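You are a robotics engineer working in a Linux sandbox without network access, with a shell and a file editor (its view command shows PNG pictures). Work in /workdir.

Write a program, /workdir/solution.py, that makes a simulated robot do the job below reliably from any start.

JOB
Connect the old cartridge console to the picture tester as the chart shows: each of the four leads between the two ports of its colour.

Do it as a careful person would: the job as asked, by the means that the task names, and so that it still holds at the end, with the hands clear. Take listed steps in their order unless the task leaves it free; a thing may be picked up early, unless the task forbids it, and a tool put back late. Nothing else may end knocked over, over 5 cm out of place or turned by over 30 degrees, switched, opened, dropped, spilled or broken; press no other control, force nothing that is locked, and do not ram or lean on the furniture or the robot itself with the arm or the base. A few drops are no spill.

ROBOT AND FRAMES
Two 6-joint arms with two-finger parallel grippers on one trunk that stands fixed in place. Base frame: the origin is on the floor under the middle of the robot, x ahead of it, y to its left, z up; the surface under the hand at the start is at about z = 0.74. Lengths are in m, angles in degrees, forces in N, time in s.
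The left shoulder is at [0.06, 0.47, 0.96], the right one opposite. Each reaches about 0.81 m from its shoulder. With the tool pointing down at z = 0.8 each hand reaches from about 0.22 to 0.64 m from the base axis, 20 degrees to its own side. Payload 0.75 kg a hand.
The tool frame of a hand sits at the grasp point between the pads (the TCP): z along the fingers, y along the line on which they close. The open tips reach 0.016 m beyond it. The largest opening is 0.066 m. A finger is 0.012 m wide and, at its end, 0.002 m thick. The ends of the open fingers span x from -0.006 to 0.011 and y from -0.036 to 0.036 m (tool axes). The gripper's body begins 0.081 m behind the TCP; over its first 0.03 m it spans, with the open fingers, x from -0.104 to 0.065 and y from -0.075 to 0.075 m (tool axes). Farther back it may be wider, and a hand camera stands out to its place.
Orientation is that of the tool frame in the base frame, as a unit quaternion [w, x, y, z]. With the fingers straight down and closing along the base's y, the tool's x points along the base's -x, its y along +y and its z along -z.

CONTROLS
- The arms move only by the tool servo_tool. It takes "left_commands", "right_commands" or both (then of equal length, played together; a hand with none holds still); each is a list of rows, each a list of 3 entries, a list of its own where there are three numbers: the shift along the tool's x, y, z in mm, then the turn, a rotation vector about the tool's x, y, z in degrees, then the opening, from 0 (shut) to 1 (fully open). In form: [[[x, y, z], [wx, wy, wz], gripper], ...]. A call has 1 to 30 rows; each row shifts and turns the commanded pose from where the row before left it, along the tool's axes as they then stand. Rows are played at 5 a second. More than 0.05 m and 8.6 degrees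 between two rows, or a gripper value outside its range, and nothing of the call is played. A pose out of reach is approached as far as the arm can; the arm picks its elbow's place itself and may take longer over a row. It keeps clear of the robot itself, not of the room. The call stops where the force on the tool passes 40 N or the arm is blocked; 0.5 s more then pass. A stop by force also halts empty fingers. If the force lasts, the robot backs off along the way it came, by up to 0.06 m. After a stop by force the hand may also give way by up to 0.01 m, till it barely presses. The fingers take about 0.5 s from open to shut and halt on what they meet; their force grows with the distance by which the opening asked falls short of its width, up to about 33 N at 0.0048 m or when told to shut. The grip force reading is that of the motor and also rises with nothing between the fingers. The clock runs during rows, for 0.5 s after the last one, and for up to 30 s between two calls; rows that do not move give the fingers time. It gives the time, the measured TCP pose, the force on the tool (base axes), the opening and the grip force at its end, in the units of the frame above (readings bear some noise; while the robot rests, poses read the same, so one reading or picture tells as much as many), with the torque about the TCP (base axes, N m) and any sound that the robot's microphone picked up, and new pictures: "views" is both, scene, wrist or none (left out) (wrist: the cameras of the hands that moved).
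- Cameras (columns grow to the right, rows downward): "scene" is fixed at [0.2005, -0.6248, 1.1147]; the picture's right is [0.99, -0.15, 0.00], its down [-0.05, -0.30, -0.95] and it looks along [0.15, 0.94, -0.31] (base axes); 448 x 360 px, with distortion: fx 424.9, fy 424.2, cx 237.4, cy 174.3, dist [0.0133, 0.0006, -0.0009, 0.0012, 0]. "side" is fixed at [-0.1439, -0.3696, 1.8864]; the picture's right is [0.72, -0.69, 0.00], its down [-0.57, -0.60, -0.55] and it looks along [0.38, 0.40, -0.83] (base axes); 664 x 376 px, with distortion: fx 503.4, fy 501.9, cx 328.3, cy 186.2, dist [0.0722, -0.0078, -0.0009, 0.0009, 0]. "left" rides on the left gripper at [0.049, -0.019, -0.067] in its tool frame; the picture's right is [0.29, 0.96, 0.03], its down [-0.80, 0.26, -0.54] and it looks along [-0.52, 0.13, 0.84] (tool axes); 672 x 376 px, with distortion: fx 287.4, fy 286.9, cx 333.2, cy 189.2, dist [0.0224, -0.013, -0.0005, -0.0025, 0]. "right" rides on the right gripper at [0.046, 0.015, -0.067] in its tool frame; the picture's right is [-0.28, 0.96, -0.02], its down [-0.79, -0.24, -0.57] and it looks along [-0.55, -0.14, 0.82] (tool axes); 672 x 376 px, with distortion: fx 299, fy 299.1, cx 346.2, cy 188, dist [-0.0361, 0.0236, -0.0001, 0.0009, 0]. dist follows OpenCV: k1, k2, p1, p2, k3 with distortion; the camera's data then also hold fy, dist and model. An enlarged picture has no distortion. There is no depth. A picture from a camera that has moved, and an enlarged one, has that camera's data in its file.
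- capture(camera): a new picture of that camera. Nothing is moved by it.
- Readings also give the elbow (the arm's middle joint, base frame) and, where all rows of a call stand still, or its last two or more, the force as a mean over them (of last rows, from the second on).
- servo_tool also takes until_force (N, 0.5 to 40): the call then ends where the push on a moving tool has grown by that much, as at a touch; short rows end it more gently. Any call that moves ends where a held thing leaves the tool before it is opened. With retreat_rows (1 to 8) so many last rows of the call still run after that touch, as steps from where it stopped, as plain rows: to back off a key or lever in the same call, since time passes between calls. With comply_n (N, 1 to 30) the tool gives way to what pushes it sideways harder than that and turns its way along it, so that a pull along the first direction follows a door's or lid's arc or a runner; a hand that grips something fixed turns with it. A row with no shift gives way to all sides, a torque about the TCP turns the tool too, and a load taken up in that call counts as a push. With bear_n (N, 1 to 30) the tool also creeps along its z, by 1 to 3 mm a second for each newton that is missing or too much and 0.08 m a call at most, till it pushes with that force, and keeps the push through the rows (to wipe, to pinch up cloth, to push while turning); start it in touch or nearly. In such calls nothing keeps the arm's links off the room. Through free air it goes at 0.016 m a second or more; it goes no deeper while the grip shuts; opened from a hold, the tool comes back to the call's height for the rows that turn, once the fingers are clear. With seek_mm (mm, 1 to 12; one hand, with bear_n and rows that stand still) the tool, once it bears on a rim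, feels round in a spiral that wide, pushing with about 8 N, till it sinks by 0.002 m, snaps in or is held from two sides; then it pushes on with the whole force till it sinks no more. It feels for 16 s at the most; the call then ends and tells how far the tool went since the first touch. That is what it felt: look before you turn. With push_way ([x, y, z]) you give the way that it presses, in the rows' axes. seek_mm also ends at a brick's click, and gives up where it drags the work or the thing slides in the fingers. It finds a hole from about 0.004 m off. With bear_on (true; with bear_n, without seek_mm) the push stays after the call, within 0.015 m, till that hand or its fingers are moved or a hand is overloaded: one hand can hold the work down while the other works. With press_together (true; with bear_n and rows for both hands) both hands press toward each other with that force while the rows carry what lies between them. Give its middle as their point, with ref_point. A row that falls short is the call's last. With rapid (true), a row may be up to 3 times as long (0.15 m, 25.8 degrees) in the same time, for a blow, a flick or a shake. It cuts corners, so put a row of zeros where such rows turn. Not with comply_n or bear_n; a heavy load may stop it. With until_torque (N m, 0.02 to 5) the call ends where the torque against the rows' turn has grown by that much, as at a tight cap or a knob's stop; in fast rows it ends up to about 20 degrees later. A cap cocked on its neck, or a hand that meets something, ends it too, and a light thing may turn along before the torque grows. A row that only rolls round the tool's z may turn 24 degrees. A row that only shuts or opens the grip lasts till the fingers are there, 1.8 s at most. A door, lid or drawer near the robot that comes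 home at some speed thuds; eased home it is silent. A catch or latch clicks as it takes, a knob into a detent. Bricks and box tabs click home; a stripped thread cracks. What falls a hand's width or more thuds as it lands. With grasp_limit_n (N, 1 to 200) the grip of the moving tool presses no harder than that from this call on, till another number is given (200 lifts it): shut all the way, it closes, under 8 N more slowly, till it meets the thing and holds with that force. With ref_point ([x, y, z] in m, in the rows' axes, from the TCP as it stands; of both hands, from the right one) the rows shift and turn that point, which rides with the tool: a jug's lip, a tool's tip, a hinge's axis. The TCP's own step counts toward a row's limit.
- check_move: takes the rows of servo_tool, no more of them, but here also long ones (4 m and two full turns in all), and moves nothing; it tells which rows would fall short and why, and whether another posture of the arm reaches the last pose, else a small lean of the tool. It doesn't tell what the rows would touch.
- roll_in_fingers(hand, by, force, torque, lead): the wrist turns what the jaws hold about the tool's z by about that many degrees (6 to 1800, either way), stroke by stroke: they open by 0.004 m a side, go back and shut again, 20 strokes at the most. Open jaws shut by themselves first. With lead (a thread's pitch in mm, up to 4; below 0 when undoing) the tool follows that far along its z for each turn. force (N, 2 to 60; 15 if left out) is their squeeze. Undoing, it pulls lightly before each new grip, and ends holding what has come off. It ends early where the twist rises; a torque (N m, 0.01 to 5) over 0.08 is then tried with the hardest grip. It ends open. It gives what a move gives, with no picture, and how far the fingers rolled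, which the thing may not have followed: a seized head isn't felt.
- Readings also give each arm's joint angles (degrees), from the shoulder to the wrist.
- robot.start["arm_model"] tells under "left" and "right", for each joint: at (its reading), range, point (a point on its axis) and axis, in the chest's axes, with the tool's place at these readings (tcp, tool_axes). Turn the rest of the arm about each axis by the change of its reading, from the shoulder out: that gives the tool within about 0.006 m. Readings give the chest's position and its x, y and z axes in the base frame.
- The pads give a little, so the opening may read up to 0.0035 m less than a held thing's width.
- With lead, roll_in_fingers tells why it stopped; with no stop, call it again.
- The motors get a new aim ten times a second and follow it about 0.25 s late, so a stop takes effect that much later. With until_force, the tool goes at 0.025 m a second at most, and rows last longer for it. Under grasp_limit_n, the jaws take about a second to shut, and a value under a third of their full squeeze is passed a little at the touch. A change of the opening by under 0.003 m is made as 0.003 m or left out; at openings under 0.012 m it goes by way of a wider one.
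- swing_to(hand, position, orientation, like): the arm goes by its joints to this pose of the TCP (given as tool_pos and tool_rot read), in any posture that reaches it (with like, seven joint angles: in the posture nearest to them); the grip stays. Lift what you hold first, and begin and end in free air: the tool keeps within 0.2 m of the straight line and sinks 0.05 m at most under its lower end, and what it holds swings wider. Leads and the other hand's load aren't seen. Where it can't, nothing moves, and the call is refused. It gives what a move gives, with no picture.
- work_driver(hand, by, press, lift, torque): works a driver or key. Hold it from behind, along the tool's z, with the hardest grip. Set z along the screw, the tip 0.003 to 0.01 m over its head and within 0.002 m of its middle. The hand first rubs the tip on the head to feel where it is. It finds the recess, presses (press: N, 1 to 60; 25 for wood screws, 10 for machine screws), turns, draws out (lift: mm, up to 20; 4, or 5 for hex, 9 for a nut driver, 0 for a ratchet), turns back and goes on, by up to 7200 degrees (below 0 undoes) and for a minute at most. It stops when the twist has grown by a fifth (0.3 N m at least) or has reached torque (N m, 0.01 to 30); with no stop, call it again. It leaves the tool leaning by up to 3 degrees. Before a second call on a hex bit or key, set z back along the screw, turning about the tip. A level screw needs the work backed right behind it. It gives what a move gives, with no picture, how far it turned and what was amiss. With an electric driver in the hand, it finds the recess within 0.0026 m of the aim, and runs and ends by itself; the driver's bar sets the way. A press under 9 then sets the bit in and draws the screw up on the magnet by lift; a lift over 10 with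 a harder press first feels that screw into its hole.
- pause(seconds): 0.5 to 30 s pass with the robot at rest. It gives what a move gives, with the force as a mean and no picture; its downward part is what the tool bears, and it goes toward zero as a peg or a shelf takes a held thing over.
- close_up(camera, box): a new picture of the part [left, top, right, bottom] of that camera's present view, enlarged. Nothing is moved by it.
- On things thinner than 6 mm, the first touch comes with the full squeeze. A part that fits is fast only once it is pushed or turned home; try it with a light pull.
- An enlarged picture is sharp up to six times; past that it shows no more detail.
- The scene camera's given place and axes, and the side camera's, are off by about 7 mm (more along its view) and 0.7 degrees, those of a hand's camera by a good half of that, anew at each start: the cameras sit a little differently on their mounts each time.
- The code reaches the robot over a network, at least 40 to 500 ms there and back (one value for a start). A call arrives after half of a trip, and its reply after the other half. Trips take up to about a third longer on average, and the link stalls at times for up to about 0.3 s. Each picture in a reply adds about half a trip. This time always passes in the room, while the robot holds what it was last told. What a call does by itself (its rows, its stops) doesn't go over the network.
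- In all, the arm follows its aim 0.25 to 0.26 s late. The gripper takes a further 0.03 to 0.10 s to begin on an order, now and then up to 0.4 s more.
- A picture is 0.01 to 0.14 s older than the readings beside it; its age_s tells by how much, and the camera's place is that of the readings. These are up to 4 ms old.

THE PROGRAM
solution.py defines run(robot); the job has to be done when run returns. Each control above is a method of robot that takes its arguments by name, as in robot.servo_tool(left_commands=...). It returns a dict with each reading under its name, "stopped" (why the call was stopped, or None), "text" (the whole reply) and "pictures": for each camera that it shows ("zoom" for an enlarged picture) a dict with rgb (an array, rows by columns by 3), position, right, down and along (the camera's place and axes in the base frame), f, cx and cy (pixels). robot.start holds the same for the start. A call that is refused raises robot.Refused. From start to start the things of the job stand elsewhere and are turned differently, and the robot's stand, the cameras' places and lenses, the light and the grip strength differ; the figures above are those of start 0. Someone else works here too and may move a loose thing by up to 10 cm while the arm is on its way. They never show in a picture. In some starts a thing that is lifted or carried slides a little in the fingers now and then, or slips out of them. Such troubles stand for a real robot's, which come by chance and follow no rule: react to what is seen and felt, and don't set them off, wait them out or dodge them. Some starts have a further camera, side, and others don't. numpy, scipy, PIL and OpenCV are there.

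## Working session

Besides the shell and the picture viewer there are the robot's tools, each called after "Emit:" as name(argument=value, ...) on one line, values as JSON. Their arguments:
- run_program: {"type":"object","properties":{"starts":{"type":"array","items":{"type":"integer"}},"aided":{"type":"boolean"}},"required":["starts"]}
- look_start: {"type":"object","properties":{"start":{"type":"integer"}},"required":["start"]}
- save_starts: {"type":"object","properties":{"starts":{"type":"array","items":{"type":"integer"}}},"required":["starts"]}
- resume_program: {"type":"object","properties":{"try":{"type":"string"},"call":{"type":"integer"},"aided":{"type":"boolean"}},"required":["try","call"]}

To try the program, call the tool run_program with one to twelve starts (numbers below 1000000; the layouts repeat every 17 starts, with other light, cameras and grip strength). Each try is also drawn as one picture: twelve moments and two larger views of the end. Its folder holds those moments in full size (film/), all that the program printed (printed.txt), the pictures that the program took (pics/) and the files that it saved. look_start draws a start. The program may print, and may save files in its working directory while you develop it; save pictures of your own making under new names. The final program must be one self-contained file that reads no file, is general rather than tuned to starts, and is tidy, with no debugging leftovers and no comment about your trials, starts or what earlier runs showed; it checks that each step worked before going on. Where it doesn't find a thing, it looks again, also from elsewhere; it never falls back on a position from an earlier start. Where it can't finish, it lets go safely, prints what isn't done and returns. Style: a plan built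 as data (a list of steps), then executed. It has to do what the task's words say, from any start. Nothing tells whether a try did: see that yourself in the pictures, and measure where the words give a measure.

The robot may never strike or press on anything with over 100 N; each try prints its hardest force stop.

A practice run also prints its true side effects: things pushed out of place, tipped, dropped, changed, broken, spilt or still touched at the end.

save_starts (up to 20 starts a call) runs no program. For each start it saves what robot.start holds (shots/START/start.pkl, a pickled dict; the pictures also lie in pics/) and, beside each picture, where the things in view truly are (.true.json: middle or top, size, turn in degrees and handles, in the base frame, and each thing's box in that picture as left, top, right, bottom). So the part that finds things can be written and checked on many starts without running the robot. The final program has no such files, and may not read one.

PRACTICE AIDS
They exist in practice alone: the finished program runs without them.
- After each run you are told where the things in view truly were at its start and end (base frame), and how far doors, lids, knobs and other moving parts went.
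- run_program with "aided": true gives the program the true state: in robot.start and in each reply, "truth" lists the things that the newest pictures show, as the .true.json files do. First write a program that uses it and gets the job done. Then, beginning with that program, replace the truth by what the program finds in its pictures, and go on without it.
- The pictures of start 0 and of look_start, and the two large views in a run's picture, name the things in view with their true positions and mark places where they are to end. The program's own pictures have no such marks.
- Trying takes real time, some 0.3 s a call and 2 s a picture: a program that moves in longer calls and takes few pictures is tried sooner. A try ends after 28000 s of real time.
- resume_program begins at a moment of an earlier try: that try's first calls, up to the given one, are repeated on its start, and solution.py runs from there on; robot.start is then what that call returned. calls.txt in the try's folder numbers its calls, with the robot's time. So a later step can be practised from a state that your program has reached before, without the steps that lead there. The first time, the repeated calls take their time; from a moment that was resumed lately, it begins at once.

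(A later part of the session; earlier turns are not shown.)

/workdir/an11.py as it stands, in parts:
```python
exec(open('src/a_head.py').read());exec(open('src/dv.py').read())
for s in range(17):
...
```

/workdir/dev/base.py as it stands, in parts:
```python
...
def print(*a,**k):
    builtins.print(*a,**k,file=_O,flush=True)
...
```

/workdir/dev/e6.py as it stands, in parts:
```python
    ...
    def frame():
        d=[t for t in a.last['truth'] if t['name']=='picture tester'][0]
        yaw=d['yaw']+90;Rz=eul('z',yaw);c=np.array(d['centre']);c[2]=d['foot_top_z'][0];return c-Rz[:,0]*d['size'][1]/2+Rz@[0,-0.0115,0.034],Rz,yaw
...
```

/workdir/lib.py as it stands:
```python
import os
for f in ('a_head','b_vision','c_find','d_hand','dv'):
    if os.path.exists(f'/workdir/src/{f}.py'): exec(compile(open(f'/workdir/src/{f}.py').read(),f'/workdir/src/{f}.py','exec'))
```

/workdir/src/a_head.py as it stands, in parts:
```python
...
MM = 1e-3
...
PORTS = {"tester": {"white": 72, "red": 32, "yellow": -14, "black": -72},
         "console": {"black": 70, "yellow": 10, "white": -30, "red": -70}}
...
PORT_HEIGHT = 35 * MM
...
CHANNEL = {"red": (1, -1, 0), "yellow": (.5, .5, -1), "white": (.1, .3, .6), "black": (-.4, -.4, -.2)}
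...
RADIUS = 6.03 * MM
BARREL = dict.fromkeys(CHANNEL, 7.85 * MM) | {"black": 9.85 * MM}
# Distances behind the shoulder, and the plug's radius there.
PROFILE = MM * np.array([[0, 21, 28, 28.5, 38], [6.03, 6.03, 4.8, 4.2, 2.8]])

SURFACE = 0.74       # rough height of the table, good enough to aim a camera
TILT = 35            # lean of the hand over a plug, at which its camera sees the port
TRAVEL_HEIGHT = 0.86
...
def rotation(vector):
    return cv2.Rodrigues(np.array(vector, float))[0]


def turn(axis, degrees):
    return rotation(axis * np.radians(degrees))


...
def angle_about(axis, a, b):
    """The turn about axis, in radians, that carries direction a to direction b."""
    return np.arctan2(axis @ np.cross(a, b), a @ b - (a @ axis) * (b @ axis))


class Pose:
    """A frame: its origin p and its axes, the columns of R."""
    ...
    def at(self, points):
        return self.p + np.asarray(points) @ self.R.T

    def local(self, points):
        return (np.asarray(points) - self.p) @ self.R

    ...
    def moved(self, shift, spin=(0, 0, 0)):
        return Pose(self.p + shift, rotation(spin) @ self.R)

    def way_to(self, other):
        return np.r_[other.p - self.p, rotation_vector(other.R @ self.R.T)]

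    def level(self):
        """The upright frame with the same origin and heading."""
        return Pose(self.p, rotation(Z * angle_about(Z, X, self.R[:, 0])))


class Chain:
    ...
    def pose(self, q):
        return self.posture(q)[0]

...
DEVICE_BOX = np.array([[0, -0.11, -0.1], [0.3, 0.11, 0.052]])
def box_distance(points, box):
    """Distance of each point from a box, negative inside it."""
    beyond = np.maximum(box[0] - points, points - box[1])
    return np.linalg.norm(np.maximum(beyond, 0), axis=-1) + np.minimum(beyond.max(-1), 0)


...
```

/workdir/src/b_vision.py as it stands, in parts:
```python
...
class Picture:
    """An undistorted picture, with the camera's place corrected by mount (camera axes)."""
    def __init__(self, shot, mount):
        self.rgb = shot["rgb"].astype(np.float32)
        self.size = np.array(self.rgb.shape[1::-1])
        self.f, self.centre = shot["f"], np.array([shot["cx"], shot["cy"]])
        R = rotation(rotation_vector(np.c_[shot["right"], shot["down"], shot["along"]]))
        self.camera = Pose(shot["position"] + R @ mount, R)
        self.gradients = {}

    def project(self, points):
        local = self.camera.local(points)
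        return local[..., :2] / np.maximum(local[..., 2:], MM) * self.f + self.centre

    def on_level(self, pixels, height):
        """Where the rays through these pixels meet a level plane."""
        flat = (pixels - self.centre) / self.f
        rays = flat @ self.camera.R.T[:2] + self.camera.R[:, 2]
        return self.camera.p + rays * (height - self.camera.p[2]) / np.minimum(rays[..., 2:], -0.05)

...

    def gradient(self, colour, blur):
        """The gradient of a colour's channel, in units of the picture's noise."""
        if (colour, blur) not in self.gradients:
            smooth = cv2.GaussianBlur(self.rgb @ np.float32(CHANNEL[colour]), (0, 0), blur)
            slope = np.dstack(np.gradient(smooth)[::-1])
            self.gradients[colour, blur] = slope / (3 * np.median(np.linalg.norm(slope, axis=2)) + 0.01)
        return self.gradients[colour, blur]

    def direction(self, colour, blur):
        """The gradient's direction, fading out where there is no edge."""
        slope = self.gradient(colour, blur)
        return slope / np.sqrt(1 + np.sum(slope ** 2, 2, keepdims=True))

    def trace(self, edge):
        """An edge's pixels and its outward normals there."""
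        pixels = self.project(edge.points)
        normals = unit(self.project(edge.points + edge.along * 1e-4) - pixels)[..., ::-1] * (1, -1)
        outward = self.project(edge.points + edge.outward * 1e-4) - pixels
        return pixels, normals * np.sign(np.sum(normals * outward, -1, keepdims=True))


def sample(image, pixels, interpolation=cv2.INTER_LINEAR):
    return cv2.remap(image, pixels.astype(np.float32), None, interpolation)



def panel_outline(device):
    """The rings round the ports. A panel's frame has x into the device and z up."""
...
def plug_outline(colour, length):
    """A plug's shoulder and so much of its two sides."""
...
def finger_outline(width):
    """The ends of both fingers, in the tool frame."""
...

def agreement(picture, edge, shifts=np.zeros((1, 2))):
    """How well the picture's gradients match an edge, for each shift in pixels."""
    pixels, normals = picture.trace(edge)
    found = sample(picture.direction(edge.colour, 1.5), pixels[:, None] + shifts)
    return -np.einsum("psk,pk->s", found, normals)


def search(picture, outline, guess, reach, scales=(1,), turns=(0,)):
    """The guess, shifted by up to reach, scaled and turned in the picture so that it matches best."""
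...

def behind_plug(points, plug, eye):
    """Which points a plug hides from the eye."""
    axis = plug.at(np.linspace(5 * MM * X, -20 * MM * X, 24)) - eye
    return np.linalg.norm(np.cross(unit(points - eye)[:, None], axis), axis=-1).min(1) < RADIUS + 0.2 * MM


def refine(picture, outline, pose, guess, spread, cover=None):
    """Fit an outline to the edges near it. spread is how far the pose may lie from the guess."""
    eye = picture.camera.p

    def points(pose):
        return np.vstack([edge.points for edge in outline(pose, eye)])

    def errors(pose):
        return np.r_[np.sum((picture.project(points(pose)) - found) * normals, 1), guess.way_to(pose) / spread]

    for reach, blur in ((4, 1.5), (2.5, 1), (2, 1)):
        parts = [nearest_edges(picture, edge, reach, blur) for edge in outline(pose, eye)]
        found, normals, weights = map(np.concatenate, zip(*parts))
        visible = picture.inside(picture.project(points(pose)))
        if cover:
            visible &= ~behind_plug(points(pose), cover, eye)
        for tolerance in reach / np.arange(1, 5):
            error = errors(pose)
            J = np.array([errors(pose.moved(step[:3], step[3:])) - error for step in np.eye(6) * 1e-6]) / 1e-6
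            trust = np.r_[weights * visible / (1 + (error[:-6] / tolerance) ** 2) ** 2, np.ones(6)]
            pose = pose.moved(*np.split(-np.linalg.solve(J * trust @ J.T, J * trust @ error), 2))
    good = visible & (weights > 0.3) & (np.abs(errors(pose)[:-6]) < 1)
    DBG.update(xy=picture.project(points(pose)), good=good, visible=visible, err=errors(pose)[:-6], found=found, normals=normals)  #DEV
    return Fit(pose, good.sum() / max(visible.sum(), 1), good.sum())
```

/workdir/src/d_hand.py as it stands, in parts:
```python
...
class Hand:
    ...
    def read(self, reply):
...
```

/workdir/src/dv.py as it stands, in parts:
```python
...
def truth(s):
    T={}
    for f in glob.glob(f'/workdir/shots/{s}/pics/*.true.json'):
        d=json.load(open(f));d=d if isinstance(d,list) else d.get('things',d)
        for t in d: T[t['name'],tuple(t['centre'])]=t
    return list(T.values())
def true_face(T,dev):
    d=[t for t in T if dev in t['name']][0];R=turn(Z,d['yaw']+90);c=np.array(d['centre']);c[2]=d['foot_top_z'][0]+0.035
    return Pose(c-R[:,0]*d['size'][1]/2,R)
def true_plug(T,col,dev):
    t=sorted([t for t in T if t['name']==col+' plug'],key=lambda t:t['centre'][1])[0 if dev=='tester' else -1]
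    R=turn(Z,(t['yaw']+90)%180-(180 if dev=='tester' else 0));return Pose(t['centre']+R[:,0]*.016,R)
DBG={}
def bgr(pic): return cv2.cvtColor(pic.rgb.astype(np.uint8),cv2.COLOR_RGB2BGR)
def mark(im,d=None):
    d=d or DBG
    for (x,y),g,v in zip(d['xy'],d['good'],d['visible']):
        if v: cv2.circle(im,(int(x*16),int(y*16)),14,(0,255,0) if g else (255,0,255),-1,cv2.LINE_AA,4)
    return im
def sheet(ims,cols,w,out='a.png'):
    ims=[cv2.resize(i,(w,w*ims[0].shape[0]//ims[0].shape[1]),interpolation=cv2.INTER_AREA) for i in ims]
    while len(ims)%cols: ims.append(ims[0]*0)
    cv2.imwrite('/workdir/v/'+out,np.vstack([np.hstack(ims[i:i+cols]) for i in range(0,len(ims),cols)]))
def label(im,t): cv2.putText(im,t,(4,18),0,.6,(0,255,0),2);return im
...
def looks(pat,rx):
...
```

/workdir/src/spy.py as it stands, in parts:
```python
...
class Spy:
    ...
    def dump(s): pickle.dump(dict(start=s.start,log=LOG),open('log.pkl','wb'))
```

```bash
cd /workdir && cat > t1.py <<'EOF'
exec(open('lib.py').read())
from scipy.optimize import least_squares
def setp(p):
    global FINGER_EDGES
    FINGER_EDGES=[((p[0],p[1],14),(p[2],p[3],-8),(1,1,0)),((5,p[6],16),(-5,p[7],16),(0,0,1)),((p[4],0,14),(p[5],0,-8),(-1,0,0))]
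p0=p=np.array([6,2,10,9,-6.3,-10,0,0]);n=len(p)
L=list(looks('019_*','^near'));G={}
for it in range(4):
    setp(p);ims=[];data=[]
    for i,k in enumerate(L):
        pic=Picture(k['shot'],np.zeros(3));o=finger_outline(k['w'])
        g=G.get(i) or search(pic,o,k['tool'],.012,np.arange(.85,1.16,.03))
        f=refine(pic,o,g,k['tool'],np.r_[[.02]*3,[.005]*3]);data.append((pic,k,f,dict(DBG)));G[i]=f.pose
        if it==3: print(k['s'],k['h'],k['w'],(k['tool'].local(f.pose.p)*1000).round(1),np.degrees(k['tool'].way_to(f.pose)[3:]).round(1),f.share.round(2),DBG['err'][DBG['good']].std().round(2))
        ims.append(mark(bgr(pic)))
    def res(v):
        setp(v[:n]);r=[(v[:n]-p0)*.3]
        for (pic,k,f,d),x in zip(data,v[n:].reshape(-1,6)):
            ps=f.pose.moved(x[:3]*MM,x[3:]*.01);P=np.vstack([e.points for e in finger_outline(k['w'])(ps,0)])
            r+=[np.sum((pic.project(P)-d['found'])*d['normals'],1),k['tool'].way_to(ps)[3:]/.005]
        return np.concatenate(r)
    p=least_squares(res,np.r_[p,np.zeros(6*len(L))],loss='soft_l1',f_scale=.5,max_nfev=15).x[:n];print(p)
sheet(ims[:6],3,600)
EOF
time python3 t1.py
```

```text
[  5.6974   1.0263  10.5111   8.9881  -6.263  -10.1125  -0.4459  -0.6204]
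[  5.66     0.7542  10.5834   8.8776  -6.3381 -10.1406  -0.5155  -0.5942]
[  5.6787   0.7034  10.578    8.8951  -6.325  -10.1356  -0.51    -0.5903]
11 right 0.0659 [ 6.   1.1 -4.9] [ 0.  -0.   0.4] 0.96 0.23
11 left 0.0659 [-1.3 -2.8 -4.2] [-0.   0.1 -0.5] 0.83 0.33
13 right 0.066 [ 6.2  1.6 -9.1] [ 0.1 -0.1 -0. ] 0.97 0.29
13 left 0.066 [ 3.1 -0.7 -2.3] [-0.1 -0.1 -0.2] 0.89 0.32
17 right 0.066 [ 2.8 -0.9  1.6] [0.  0.1 0.2] 0.95 0.26
17 left 0.066 [ 0.2 -3.   3.5] [ 0.  -0.  -0.5] 0.85 0.3
2 right 0.066 [ 2.2  0.4 -3.6] [0.1 0.1 0.4] 0.88 0.29
2 left 0.066 [ 2.7 -1.7 -3.4] [-0.   0.1 -0.2] 0.92 0.24
3 right 0.066 [ 5.7  0.8 -8.7] [0.  0.1 0.6] 0.9 0.32
3 left 0.066 [ 8.5  0.6 -0.9] [-0.  -0.1 -0.1] 0.86 0.34
9 right 0.066 [ 8.8  1.4 -5.4] [ 0.  -0.2  0.2] 0.98 0.22
9 left 0.066 [ 4.2 -3.7 -5.1] [ 0.   0.  -0.4] 0.94 0.2
[  5.6697   0.7191  10.5737   8.9054  -6.3309 -10.1406  -0.511   -0.5909]
real	0m12.723s
user	0m15.810s
sys	0m0.205s
```

```bash
cd /workdir && sed -i 's/((p\[4\],0,14),(p\[5\],0,-8)/((p[4],1.3,14),(p[5],1.3,-8)/; s/np.array(\[6,2,10,9,-6.3,-10,0,0\])/np.array([6,2,10.8,10.4,-6.5,-10.5,.8,.8])/' t1.py && python3 t1.py | tail -13
cat > src/c_find.py <<'EOF'

# ---------------------------------------------------------------- finding things

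def level_grid(centre, reach, step):
    line = np.arange(-round(reach / step), round(reach / step) + 1) * step
    return centre + line[:, None, None] * X + line[None, :, None] * Y


def peaks(scores, count):
    """Rows and columns of the highest local maxima."""
    places = np.argwhere((scores >= cv2.dilate(scores, np.ones((9, 9)))) & (scores > 0))
    return sorted(map(tuple, places), key=lambda place: -scores[place])[:count]


def find_fingers(picture, tool, width):
    outline = finger_outline(width)
    start = search(picture, outline, tool, 12 * MM, np.arange(0.85, 1.16, 0.03))
    fit = refine(picture, outline, start, tool, np.repeat([0.02, 0.005], 3))
    return fit.pose if fit.share > 0.65 else None


def find_panel(picture, device, guess, reach, cover=None):
    """A device's front panel: pairs of rings suggest poses, and all four rings confirm one."""
    eye, outline = picture.camera.p, panel_outline(device)
    grid = level_grid(guess.p, reach + 0.075, 1.5 * np.linalg.norm(guess.p - eye) / picture.f)
    pixels = picture.project(grid)
    scale = picture.camera.local(guess.p)[2] / np.maximum(picture.camera.local(grid)[..., 2:], 0.03)
    matches = dict.fromkeys(CHANNEL, 0)
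    for edge in outline(guess, eye):
        ring = edge._replace(points=edge.points - edge.points.mean(0) + guess.p)
        for point, normal in zip(ring.points[::2], picture.trace(ring)[1][::2]):
            found = sample(picture.direction(edge.colour, 1), picture.project(grid + point - guess.p))
            matches[edge.colour] -= found @ normal
    rings = [(PORTS[device][colour] * MM, grid[place]) for colour in matches for place in peaks(matches[colour], 8)]
    poses = []
    for (first, a), (second, b) in combinations(rings, 2):
        if first != second:
            across = (b - a) / (second - first)
            scale = np.linalg.norm(across)
            if abs(scale - 1) < 0.2 and across[1] > 0.6 * scale:
                poses.append(Pose(eye + (a - first * across - eye) / scale, rotation(Z * angle_about(Z, Y, across))))
    poses.sort(key=lambda pose: -sum(agreement(picture, edge)[0] for edge in outline(pose, eye)))
    fits = [refine(picture, outline, pose, pose, np.repeat([0.03, 0.04], 3), cover) for pose in poses[:4]]
    DBG.update(fits=fits)  #DEV
    fits = [fit for fit in fits if fit.share > 0.35 and fit.count > 70]
    return max(fits, key=lambda fit: fit.count).pose if fits else None


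def likeness(colour, rgb, ground):
    """From 0 to 1, how much pixels look like this colour on this ground."""
    red, green, blue = np.moveaxis(np.log((rgb + 8) / (ground + 8.0)), -1, 0)
    value = {"red": (red - green) / 0.7, "yellow": (green - blue) / 0.6, "white": blue / 0.3, "black": -red / 0.5}
    return np.clip(2 * value[colour] - 0.7, 0, 1)


def find_plug(picture, colour, centre, reach, allowed):
    """A plug that lies on the table within reach of centre, at a place that is allowed."""
    grid = level_grid(centre, reach + 0.04, MM)
    pixels = picture.project(grid)
    rgb = sample(picture.rgb, np.clip(pixels, 0, picture.size - 1))
    like = likeness(colour, rgb, cv2.medianBlur(rgb.astype(np.uint8), 45)).astype(np.float32)
    headings = [turn(Z, degrees) for degrees in range(0, 360, 10)]
    scores = []
    for R in headings:
        ahead, aside, _ = np.moveaxis(level_grid(np.zeros(3), 0.045, MM) @ R / MM, -1, 0)
        parts = [(0.8, -25, -1, 0, 5), (0.2, -44, -30, 0, 1.5), (-0.8, -35, 0, 8, 11), (-0.2, -20, -11, 0, 3)]
        kernel = 0
        for weight, back, front, inner, outer in parts:
            inside = (ahead > back) & (ahead < front) & (np.abs(aside) >= inner) & (np.abs(aside) < outer)
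            kernel = kernel + weight * inside / inside.sum()
        scores.append(cv2.filter2D(like, -1, kernel))
    best = np.max(scores, 0) * picture.inside(pixels) * allowed(grid)
    outline, fits = plug_outline(colour, 36 * MM), []
    for place in peaks(best - 0.4, 5):
        guess = Pose(grid[place], headings[np.argmax([score[place] for score in scores])])
        start = search(picture, outline, guess, 4 * MM, (0.9, 1, 1.1), (-8, -4, 0, 4, 8))
        fit = refine(picture, outline, start, guess, np.array([0.02, 0.02, 0.005, 0.03, 0.03, 0.3]))
        fits.append((fit.count / 65 + best[place], fit.pose, fit.count, best[place], dict(DBG)))
    DBG.update(fits=fits)  #DEV
    fits = [fit for fit in fits if fit[0] > 1.2]
    return max(fits, key=lambda fit: fit[0])[1] if fits else None

EOF
cat > t2.py <<'EOF'
exec(open('lib.py').read())
import time
for k in looks('019_*','^(face|near)'):
    dev=k['tag'].split()[1];pic=Picture(k['shot'],np.zeros(3));t=time.time();F=true_face(k['T'],dev)
    p=find_panel(pic,dev,Pose([.44,.03+.16*(1 if dev=='console' else -1),SURFACE+PORT_HEIGHT]),.17)
    print(k['s'],k['tag'],'%.1fs'%(time.time()-t),p and ((F.local(p.p)*1000).round(0),np.degrees(F.way_to(p)[3:]).round(1)),[(int(f.count),round(float(f.share),2),int(np.linalg.norm(f.pose.p-F.p)*1000)) for f in DBG['fits']])
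EOF
python3 t2.py
```

```text
11 right 0.0659 [ 4.2  0.7 -1.7] [ 0.  -0.   0.4] 0.97 0.25
11 left 0.0659 [-3.7 -2.3 -0.9] [-0.   0.1 -0.5] 0.83 0.31
13 right 0.066 [ 4.4  1.2 -6.2] [ 0.1 -0.1 -0. ] 0.97 0.28
13 left 0.066 [ 1.4 -0.   0.9] [-0.1 -0.1 -0.2] 0.92 0.3
17 right 0.066 [ 0.7 -1.2  5. ] [0.  0.1 0.2] 0.96 0.26
17 left 0.066 [-1.7 -2.4  7. ] [ 0.  -0.  -0.5] 0.85 0.29
2 right 0.066 [ 0.2 -0.2 -0.4] [0.1 0.1 0.4] 0.9 0.3
2 left 0.066 [ 0.7 -1.1 -0.1] [-0.   0.1 -0.2] 0.91 0.24
3 right 0.066 [ 3.8  0.2 -5.7] [-0.   0.1  0.6] 0.92 0.32
3 left 0.066 [6.9 1.3 2.4] [-0.  -0.1 -0.1] 0.89 0.33
9 right 0.066 [ 7.2  1.1 -2.3] [ 0.  -0.1  0.2] 1.0 0.2
9 left 0.066 [ 2.5 -3.6 -2. ] [ 0.   0.  -0.4] 0.95 0.19
[  5.964    1.9606  10.7875  10.3634  -6.5098 -10.3208   0.7526   0.6845]
11 face tester 1.6s (array([-12.,  -9., -17.]), array([-1.9,  2.9, -0.8])) [(214, 0.92, 22), (214, 0.92, 22), (212, 0.91, 22), (53, 0.2, 160)]
11 near tester 2.3s (array([-7., -9., -6.]), array([-0.3,  1.3, -0.9])) [(263, 1.0, 13), (75, 0.28, 20), (37, 0.17, 176), (89, 0.34, 211)]
11 face console 1.8s (array([  3.,  21., -13.]), array([ 0.6,  1.1, -1.1])) [(213, 0.99, 24), (213, 0.99, 24), (213, 0.99, 24), (62, 0.23, 102)]
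11 near console 2.6s (array([ 2., 17., -8.]), array([ 1.5, -0.3, -0.2])) [(264, 1.0, 18), (264, 1.0, 18), (264, 1.0, 18), (264, 1.0, 18)]
13 face tester 1.7s (array([22.,  9., 24.]), array([-0.4, -2.4,  1.4])) [(212, 0.8, 33), (212, 0.8, 33), (212, 0.8, 33), (213, 0.81, 33)]
13 near tester 2.1s (array([15., 10., 23.]), array([-1.9, -4. ,  1.5])) [(219, 0.95, 29), (220, 0.96, 29), (221, 0.96, 29), (119, 0.45, 75)]
13 face console 1.8s (array([  2., -12.,  -1.]), array([-1.1,  0.1, -0.7])) [(238, 1.0, 12), (238, 1.0, 12), (236, 1.0, 12), (75, 0.28, 56)]
13 near console 3.0s (array([ -3., -10.,  -2.]), array([-1. ,  0. , -0.8])) [(257, 1.0, 10), (95, 0.36, 71), (40, 0.15, 48), (70, 0.27, 41)]
17 face tester 1.9s (array([18., -2., -4.]), array([ 0.3, -0.3,  0.4])) [(241, 0.91, 18), (241, 0.91, 18), (240, 0.91, 18), (241, 0.91, 18)]
17 near tester 2.0s (array([11., -3., -3.]), array([-0.8, -1. , -0.3])) [(241, 1.0, 12), (241, 1.0, 12), (241, 1.0, 12), (62, 0.23, 82)]
17 face console 1.5s (array([18.,  4.,  1.]), array([ 2.3, -0.9, -0.7])) [(224, 0.93, 18), (224, 0.93, 18), (224, 0.93, 18), (63, 0.24, 193)]
17 near console 1.9s (array([13., -1., -4.]), array([ 2.1, -1.2, -1.5])) [(261, 0.99, 13), (261, 0.99, 13), (261, 0.99, 13), (261, 0.99, 13)]
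2 face tester 1.6s (array([-11., -15., -30.]), array([ 1.8,  2.7, -3.3])) [(264, 1.0, 35), (264, 1.0, 35), (264, 1.0, 35), (114, 0.43, 152)]
2 near tester 2.6s (array([-10.,  -8., -19.]), array([ 2.9,  2.1, -3.5])) [(261, 0.99, 22), (261, 0.99, 22), (261, 0.99, 22), (73, 0.28, 48)]
2 face console 1.5s (array([ -2.,  -3., -20.]), array([-0.7,  1.6, -0.8])) [(236, 0.89, 20), (237, 0.9, 20), (238, 0.9, 20), (237, 0.9, 20)]
2 near console 2.0s (array([-3.,  2., -8.]), array([-0.5,  1.1, -0.4])) [(261, 0.99, 8), (262, 0.99, 8), (261, 0.99, 8), (53, 0.2, 29)]
3 face tester 1.7s (array([ -7., -17., -20.]), array([ 0.6,  2.3, -4. ])) [(216, 0.82, 27), (216, 0.82, 27), (216, 0.82, 27), (216, 0.82, 27)]
3 near tester 1.8s (array([  0., -16.,  -9.]), array([ 1.6,  1. , -4.4])) [(264, 1.0, 18), (264, 1.0, 18), (264, 1.0, 18), (264, 1.0, 18)]
3 face console 1.7s (array([ 16.,  -7., -14.]), array([-0.3,  0.6, -1.2])) [(223, 0.84, 22), (224, 0.85, 22), (223, 0.84, 22), (224, 0.85, 22)]
3 near console 2.3s (array([12.,  1., -6.]), array([ 0.8, -0.8, -0.4])) [(264, 1.0, 13), (264, 1.0, 13), (264, 1.0, 13), (264, 1.0, 13)]
9 face tester 1.7s (array([6., 1., 9.]), array([ 0.3, -0.7, -0.5])) [(256, 0.97, 10), (256, 0.97, 10), (256, 0.97, 10), (256, 0.97, 10)]
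9 near tester 2.5s (array([5., 1., 9.]), array([ 0.1, -1.1, -0.4])) [(264, 1.0, 10), (264, 1.0, 10), (264, 1.0, 10), (264, 1.0, 10)]
9 face console 2.4s (array([-6.,  9., -8.]), array([ 1.7,  1. , -4.1])) [(215, 0.81, 12), (216, 0.82, 12), (216, 0.82, 12), (215, 0.81, 12)]
9 near console 2.7s (array([-3.,  8., -1.]), array([ 2.8, -0.6, -3.4])) [(262, 0.99, 8), (262, 0.99, 8), (262, 0.99, 8), (261, 0.99, 8)]
```

```bash
cd /workdir && python3 - <<'EOF'
s=open('src/a_head.py').read()
s=s.replace('''
SURFACE =''','''# Edges of a fingertip in mm: their two ends, and the side on which the finger is not.
FINGER_EDGES = [((6, 2, 14), (10.8, 10.4, -8), (1, 1, 0)), ((5, 0.7, 16), (-5, 0.7, 16), (0, 0, 1)),
                ((-6.5, 1.3, 14), (-10.3, 1.3, -8), (-1, 0, 0))]

SURFACE =''')
open('src/a_head.py','w').write(s)
EOF
cat > t3.py <<'EOF'
exec(open('lib.py').read())
import time
M={};Zs={}
for k in looks('019_*','^near'):
    pic=Picture(k['shot'],np.zeros(3));M[k['s'],k['h']]=m=(k['tool'].p-find_fingers(pic,k['tool'],k['w']).p)@pic.camera.R
    dev=k['tag'].split()[1];Zs[k['s'],k['h']]=find_panel(Picture(k['shot'],m),dev,true_face(k['T'],dev),.04)
pickle.dump((M,{k:(v.p,v.R) for k,v in Zs.items()}),open('v/m.pkl','wb'))
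EOF
python3 t3.py
cat > t4.py <<'EOF'
exec(open('lib.py').read())
import time
M,Zs=pickle.load(open('v/m.pkl','rb'));ims=[];avg={}
for k in looks('019_*','^zoom'):
    _,dev,col=k['tag'].split();pic=Picture(k['shot'],M[k['s'],k['h']]);P=true_plug(k['T'],col,dev);z=Zs[k['s'],k['h']][0][2]-PORT_HEIGHT+RADIUS
    p=find_plug(pic,col,np.r_[P.p[:2],z],.04,lambda g:1)
    if p is None: print('none',k['s'],k['tag'],[(f[2],f[3]) for f in DBG['fits']]);continue
    p=refine(pic,plug_outline(col,.018),p,p,np.array([.02,.02,.02,.03,.03,.3])).pose
    a,b=np.meshgrid(np.arange(-50,15,.1),np.arange(-10,10,.1));im=sample(pic.rgb,pic.project(p.at(np.dstack([a,b,0*a])*MM)))
    avg.setdefault(col,[]).append(im)
out=[]
for c in avg:
  for im in (np.mean(avg[c],0),avg[c][0],avg[c][5],avg[c][8]):
    im=cv2.cvtColor(np.clip(im*1.4,0,255).astype(np.uint8),cv2.COLOR_RGB2BGR)
    for x in range(0,650,50): cv2.line(im,(x,0),(x,25),(0,255,0),1);cv2.putText(im,str(x//10-50),(x+2,15),0,.4,(0,255,0))
    cv2.polylines(im,[np.int32(np.c_[500-PROFILE[0]*1e4,100+PROFILE[1]*1e4])],False,(0,255,0));out.append(im)
sheet(out,2,650)
EOF
python3 t4.py
```

```text
none 9 zoom tester black [(np.int64(31), np.float32(0.71259916)), (np.int64(18), np.float32(0.6696954)), (np.int64(0), np.float32(0.4869733)), (np.int64(11), np.float32(0.4620676)), (np.int64(10), np.float32(0.4472268))]
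```

View /workdir/v/a.png

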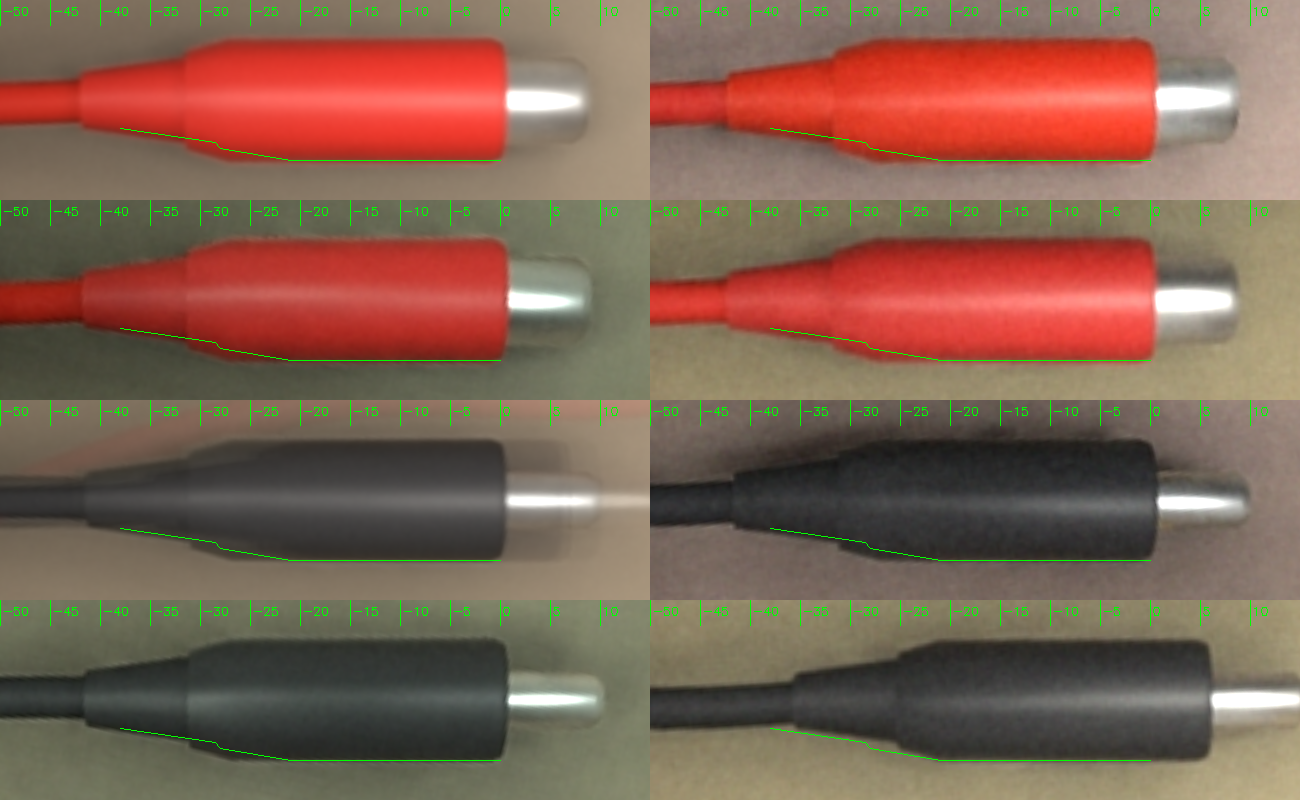

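```bash
cd /workdir && python3 - <<'EOF'
s=open('src/a_head.py').read()
s=s.replace("[[0, 21, 28, 28.5, 38], [6.03, 6.03, 4.8, 4.2, 2.8]]","[[0, 27, 31, 31.5, 41], [6.03, 6.03, 5, 4.1, 2.6]]").replace('9.85 * MM','9.55 * MM')
open('src/a_head.py','w').write(s)
s=open('src/c_find.py').read()
s=s.replace("[(0.8, -25, -1, 0, 5), (0.2, -44, -30, 0, 1.5), (-0.8, -35, 0, 8, 11), (-0.2, -20, -11, 0, 3)]","[(0.85, -30, 0, 0, 5), (0.15, -45, -32, 0, 1.5), (-0.7, -38, 0, 8, 11), (-0.3, 1, 18, 0, 6)]").replace("36 * MM","38 * MM")
s=s.replace('''    pixels = picture.project(grid)
    scale = picture.camera.local(guess.p)[2] / np.maximum(picture.camera.local(grid)[..., 2:], 0.03)
''','')
open('src/c_find.py','w').write(s)
EOF
cat > t5.py <<'EOF'
exec(open('lib.py').read())
import time
M,Zs=pickle.load(open('v/m.pkl','rb'));ims=[];t0=time.time();n=0
print(sorted({tuple(t['size']) for s in range(18) for t in truth(s) if 'plug' in t['name'] or 'tester' in t['name']}))
for k in looks('019_*','^(zoom|hover|high|survey)'):
  kind,dev,*cols=k['tag'].split();pic=Picture(k['shot'],M[k['s'],k['h']]);F=Pose(*Zs[k['s'],k['h']]).level();z=F.p[2]-PORT_HEIGHT+RADIUS;o=[]
  for col in cols or CHANNEL:
    P=true_plug(k['T'],col,dev);n+=1
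    c,r=(np.r_[P.p[:2],z],.05) if cols else (np.array([.33,.03+.28*(1 if dev=='console' else -1),z]),.2)
    p=find_plug(pic,col,c,r,lambda g:box_distance(F.local(g),DEVICE_BOX)>0)
    fs=sorted(DBG['fits'],key=lambda f:-f[0]);d=lambda f:np.linalg.norm((f[1].p-P.p)[:2])
    ok=fs and d(fs[0])<.035 and fs[0][1].R[:,0]@P.R[:,0]>.98
    wrong=[f[0] for f in fs if not ok or np.linalg.norm((f[1].p-fs[0][1].p)[:2])>.008]
    if not ok or fs[0][0]<1.55 or max(wrong+[0])>1.15:
        print(k['s'],kind,dev,col,ok,[(int(f[2]),round(float(f[3]),2),int(d(f)*1000)) for f in fs[:3]])
        im=bgr(pic);[mark(im,f[4]) for f in fs[:2]];ims.append(label(im,f"{k['s']} {kind} {col}"))
print(n,time.time()-t0);sheet(ims[:12],3,600)
EOF
python3 t5.py
```

```text
[(0.011, 0.011, 0.045), (0.011, 0.011, 0.046), (0.011, 0.011, 0.047), (0.012, 0.012, 0.046), (0.012, 0.012, 0.047), (0.012, 0.012, 0.048), (0.012, 0.012, 0.049), (0.206, 0.099, 0.08), (0.208, 0.099, 0.081), (0.209, 0.1, 0.081), (0.21, 0.1, 0.081), (0.211, 0.101, 0.082), (0.212, 0.101, 0.082), (0.213, 0.102, 0.082), (0.214, 0.102, 0.083), (0.215, 0.103, 0.083), (0.216, 0.103, 0.083), (0.216, 0.103, 0.084), (0.218, 0.104, 0.084), (0.219, 0.105, 0.085)]
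11 survey tester red True [(64, 0.99, 23), (33, 0.76, 57), (27, 0.46, 189)]
11 survey tester yellow True [(64, 0.99, 22), (30, 0.77, 60), (19, 0.59, 229)]
11 survey tester white True [(47, 0.94, 27), (34, 0.77, 54), (45, 0.51, 207)]
11 survey tester black True [(54, 0.86, 26), (27, 0.77, 80), (23, 0.83, 94)]
11 high tester white True [(56, 0.94, 16), (27, 0.79, 48), (30, 0.51, 76)]
11 hover tester white True [(62, 0.95, 7), (29, 0.82, 44), (29, 0.5, 79)]
11 high tester black True [(54, 0.86, 15), (35, 0.71, 48), (33, 0.71, 45)]
11 hover tester black True [(60, 0.9, 8), (27, 0.75, 44), (19, 0.79, 44)]
11 survey console red True [(64, 0.99, 13), (30, 0.76, 40), (24, 0.47, 229)]
11 survey console yellow True [(60, 1.0, 12), (30, 0.76, 44), (11, 0.62, 240)]
11 survey console white True [(40, 0.99, 12), (29, 0.78, 42), (29, 0.74, 201)]
11 survey console black True [(63, 0.96, 11), (34, 0.81, 252), (33, 0.81, 216)]
11 high console black True [(56, 0.92, 9), (31, 0.77, 44), (18, 0.79, 82)]
11 hover console black True [(61, 0.93, 5), (41, 0.77, 108), (26, 0.9, 79)]
11 high console white True [(59, 0.97, 9), (29, 0.8, 43), (13, 0.49, 79)]
11 hover console white True [(63, 0.96, 6), (26, 0.81, 44), (13, 0.48, 80)]
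13 survey tester red True [(59, 0.96, 29), (27, 0.78, 25), (23, 0.42, 192)]
13 survey tester yellow True [(62, 0.99, 30), (29, 0.77, 26), (16, 0.53, 289)]
13 survey tester white True [(49, 0.93, 30), (37, 0.77, 207), (30, 0.8, 28)]
13 survey tester black True [(52, 0.91, 31), (22, 0.9, 100), (27, 0.72, 116)]
13 high tester white True [(42, 0.96, 23), (25, 0.81, 26), (21, 0.47, 65)]
13 survey console red True [(62, 0.99, 9), (28, 0.75, 45), (28, 0.73, 48)]
13 survey console yellow True [(63, 0.96, 11), (33, 0.72, 42), (35, 0.6, 124)]
13 survey console black True [(60, 0.89, 9), (28, 0.89, 166), (29, 0.87, 102)]
13 high console black True [(56, 0.86, 8), (35, 0.71, 45), (20, 0.85, 58)]
13 hover console black True [(63, 0.93, 8), (28, 0.9, 49), (38, 0.74, 90)]
13 zoom console black True [(63, 0.95, 8), (24, 0.8, 48), (18, 0.7, 72)]
13 high console white True [(61, 0.94, 8), (28, 0.76, 45), (15, 0.46, 87)]
17 survey tester red True [(60, 0.97, 8), (30, 0.73, 31), (23, 0.47, 99)]
17 survey tester yellow True [(63, 0.98, 9), (29, 0.75, 38), (23, 0.6, 99)]
17 survey tester white True [(50, 0.96, 10), (30, 0.8, 30), (27, 0.81, 154)]
17 survey tester black True [(48, 0.83, 13), (26, 0.93, 150), (28, 0.84, 103)]
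17 high tester white True [(57, 0.96, 6), (31, 0.85, 32), (25, 0.59, 60)]
17 hover tester white True [(63, 0.94, 1), (27, 0.84, 35), (16, 0.81, 96)]
17 high tester black True [(56, 0.89, 7), (34, 0.72, 35), (29, 0.66, 90)]
17 survey console red False [(32, 0.84, 21), (16, 0.79, 5), (22, 0.51, 281)]
17 survey console yellow True [(65, 1.0, 10), (30, 0.77, 31), (21, 0.63, 302)]
17 survey console white True [(32, 0.85, 9), (32, 0.85, 21), (27, 0.74, 403)]
17 survey console black False [(28, 0.86, 291), (21, 0.82, 244), (38, 0.53, 413)]
17 high console black True [(55, 0.88, 5), (32, 0.69, 32), (32, 0.65, 29)]
17 hover console black True [(61, 0.89, 5), (35, 0.81, 55), (37, 0.74, 49)]
17 zoom console black True [(63, 0.91, 5), (37, 0.67, 50), (18, 0.83, 71)]
17 high console white True [(53, 0.93, 3), (27, 0.79, 34), (35, 0.43, 72)]
17 hover console white True [(62, 0.9, 2), (26, 0.79, 38), (30, 0.58, 79)]
2 survey tester red True [(64, 0.99, 29), (30, 0.75, 65), (21, 0.5, 251)]
2 survey tester yellow True [(59, 1.0, 30), (30, 0.77, 62), (23, 0.62, 338)]
2 survey tester white True [(56, 0.97, 27), (30, 0.81, 57), (21, 0.59, 127)]
2 survey tester black True [(61, 0.86, 28), (36, 0.68, 62), (24, 0.67, 363)]
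2 high tester white True [(53, 0.95, 21), (31, 0.84, 57), (11, 0.6, 84)]
2 hover tester white True [(35, 0.94, 4), (21, 0.84, 55), (6, 0.59, 90)]
2 high tester black True [(53, 0.83, 21), (33, 0.74, 63), (26, 0.48, 83)]
2 survey console red True [(60, 0.98, 19), (33, 0.73, 55), (31, 0.73, 61)]
2 survey console yellow True [(57, 0.99, 23), (31, 0.75, 70)]
2 survey console white True [(47, 0.96, 21), (32, 0.82, 58), (31, 0.82, 302)]
2 survey console black False [(37, 0.88, 158), (37, 0.86, 125), (34, 0.9, 183)]
2 high console black True [(46, 0.8, 17), (32, 0.66, 56), (20, 0.55, 72)]
2 hover console black True [(53, 0.78, 12), (34, 0.63, 77), (19, 0.77, 71)]
2 high console white True [(51, 0.94, 14), (34, 0.94, 7), (27, 0.82, 52)]
2 hover console white True [(63, 0.93, 11), (27, 0.85, 49), (13, 0.53, 80)]
3 survey tester red True [(60, 0.97, 21), (29, 0.76, 55), (17, 0.48, 307)]
3 survey tester yellow True [(60, 0.99, 16), (30, 0.75, 50), (28, 0.64, 165)]
3 survey tester white True [(55, 0.97, 11), (37, 0.81, 304), (30, 0.82, 39)]
3 survey tester black True [(60, 0.91, 18), (32, 0.89, 194), (32, 0.76, 54)]
3 high tester white True [(53, 0.96, 6), (29, 0.83, 40), (13, 0.61, 77)]
3 hover tester white True [(56, 0.95, 5), (29, 0.83, 46), (16, 0.61, 84)]
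3 high tester black True [(53, 0.93, 12), (30, 0.77, 53), (33, 0.59, 80)]
3 hover tester black True [(59, 0.9, 6), (27, 0.78, 42), (16, 0.87, 116)]
3 survey console red True [(60, 0.95, 5), (30, 0.72, 38), (22, 0.48, 171)]
3 survey console yellow True [(61, 0.9, 5), (32, 0.69, 37), (30, 0.63, 46)]
3 survey console white True [(58, 0.96, 0), (33, 0.77, 38), (25, 0.68, 205)]
3 survey console black True [(54, 0.89, 3), (26, 0.83, 106), (23, 0.88, 99)]
3 high console black True [(57, 0.93, 1), (33, 0.77, 38), (37, 0.53, 72)]
3 hover console black True [(63, 0.92, 1), (26, 0.76, 39), (25, 0.7, 73)]
3 zoom console black True [(63, 0.94, 1), (28, 0.79, 38), (18, 0.73, 72)]
3 high console white True [(58, 0.95, 1), (27, 0.79, 38), (16, 0.51, 78)]
3 hover console white True [(64, 0.95, 4), (27, 0.8, 40), (12, 0.7, 77)]
9 survey tester red True [(61, 0.82, 3), (32, 0.75, 47), (21, 0.49, 112)]
9 survey tester yellow True [(62, 0.99, 4), (27, 0.79, 38), (10, 0.57, 298)]
9 survey tester white True [(57, 0.95, 6), (29, 0.81, 33), (25, 0.85, 235)]
9 high tester white True [(59, 0.93, 3), (23, 0.84, 34), (22, 0.43, 81)]
9 hover tester white True [(64, 0.92, 1), (23, 0.84, 39), (13, 0.42, 77)]
9 high tester black True [(59, 0.88, 3), (28, 0.74, 38), (22, 0.47, 82)]
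9 survey console red True [(60, 0.99, 14), (31, 0.75, 42), (13, 0.42, 129)]
9 survey console yellow True [(61, 0.99, 13), (32, 0.76, 46), (17, 0.55, 123)]
9 survey console white True [(48, 0.95, 18), (31, 0.82, 51), (36, 0.73, 297)]
9 survey console black True [(55, 0.87, 12), (28, 0.83, 112), (26, 0.85, 192)]
9 high console white True [(56, 0.95, 6), (31, 0.81, 42), (31, 0.61, 32)]
9 hover console white True [(58, 0.95, 2), (22, 0.83, 42), (15, 0.68, 81)]
142 154.0355839729309
```

```bash
cd /workdir && python3 - <<'EOF'
s=open('src/b_vision.py').read()
a=s.index("    def on_level");b=s.index("    def gradient")
s=s[:a]+'''    def hide(self, points):
        """Disregard the part of the picture that a convex thing covers."""
        corners = np.clip(self.project(points), -5000, 5000).round().astype(np.int32)
        cv2.fillConvexPoly(self.clear, cv2.convexHull(corners), 0)

    def sees(self, points):
        pixels = self.project(points)
        return sample(self.clear, pixels.reshape(-1, *pixels.shape[-2:])).reshape(pixels.shape[:-1]) == 1

'''+s[b:]
s=s.replace("        self.gradients = {}","        self.clear = np.pad(np.ones(self.size[::-1] - 6, np.float32), 3)\n        self.gradients = {}")
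a=s.index("def behind_plug");b=s.index("def refine")
s=s[:a]+s[b:]
s=s.replace(", cover=None","").replace('''        visible = picture.inside(picture.project(points(pose)))
        if cover:
            visible &= ~behind_plug(points(pose), cover, eye)
''','''        visible = picture.sees(points(pose))
''')
s=s.replace('''def agreement(''','''def finger_hulls(width):
    """Corners of each finger in the tool frame."""
    finger = MM * np.array([(6.5, 0, 16.5), (6.5, 2, 16.5), (-6.5, 0, 16.5), (20, 0, -45), (20, 25, -45),
                            (-17, 0, -45), (-17, 25, -45)]) + Y * width / 2
    return finger, finger * (1, -1, 1)


def plug_hull(length):
    """Points round so much of a plug, in its frame."""
    rim = np.array([turn(X, degrees) @ Y for degrees in range(0, 360, 20)])
    return np.vstack([rim * 4.5 * MM + X * 6 * MM, rim * 6.4 * MM, rim * 6.4 * MM - X * length])


def agreement(''')
open('src/b_vision.py','w').write(s)
s=open('src/c_find.py').read()
s=s.replace(", cover=None","").replace(", cover)",")").replace("picture.inside(pixels) *","picture.sees(grid) *").replace("fit.share > 0.35 and fit.count > 70","fit.share > 0.55 and fit.count > 70").replace("> 1.2]","> 1.4]")
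s=s.replace("45)).astype(np.float32)","45)).astype(np.float32)\n    like = np.where(picture.sees(grid), like, np.float32(0.3))")
open('src/c_find.py','w').write(s)
s=open('t5.py').read()
s=s.replace("  for col in cols","  [pic.hide(k['tool'].at(f)) for f in finger_hulls(k['w'])]\n  for col in cols").replace(">1.15",">1.33")
a=s.index("print(sorted");b=s.index("for k in")
s=s[:a]+"print(sorted({tuple(max([t['size'][i] for t in truth(s) if n in t['name']]+[0]) for n,i in (('tester',0),('console',0),('red plug',2),('black plug',2))) for s in range(18)}))\n"+s[b:]
open('t5.py','w').write(s)
EOF
python3 t5.py
```

```text
[(0.206, 0.206, 0.045, 0.046), (0.208, 0.208, 0.045, 0.047), (0.209, 0.209, 0.046, 0.047), (0.21, 0.21, 0.046, 0.047), (0.211, 0.211, 0.046, 0.048), (0.212, 0.212, 0.046, 0.048), (0.213, 0.213, 0.046, 0.048), (0.214, 0.214, 0.047, 0.048), (0.215, 0.215, 0.047, 0.048), (0.216, 0.216, 0.047, 0.049), (0.218, 0.218, 0.048, 0.049), (0.219, 0.219, 0.048, 0.049)]
11 survey console black True [(63, 0.96, 11), (44, 0.72, 182), (39, 0.79, 197)]
11 hover console black True [(61, 0.93, 5), (35, 0.88, 78), (41, 0.77, 108)]
13 hover console black True [(63, 0.93, 8), (33, 0.84, 49), (38, 0.74, 90)]
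17 survey console red True [(35, 0.89, 8), (30, 0.74, 28), (22, 0.51, 281)]
17 survey console white True [(43, 0.87, 8), (36, 0.69, 303), (30, 0.75, 31)]
17 survey console black False [(38, 0.53, 413), (27, 0.51, 21), (27, 0.5, 167)]
2 hover tester white True [(35, 0.94, 4), (21, 0.84, 55), (6, 0.59, 90)]
2 survey console white True [(47, 0.96, 21), (40, 0.72, 220), (32, 0.82, 58)]
2 survey console black False [(29, 0.79, 122), (25, 0.84, 183), (31, 0.72, 23)]
2 high console black True [(46, 0.8, 17), (32, 0.66, 56), (20, 0.55, 72)]
3 survey tester white True [(55, 0.97, 11), (34, 0.91, 205), (30, 0.82, 39)]
142 147.1534788608551
```

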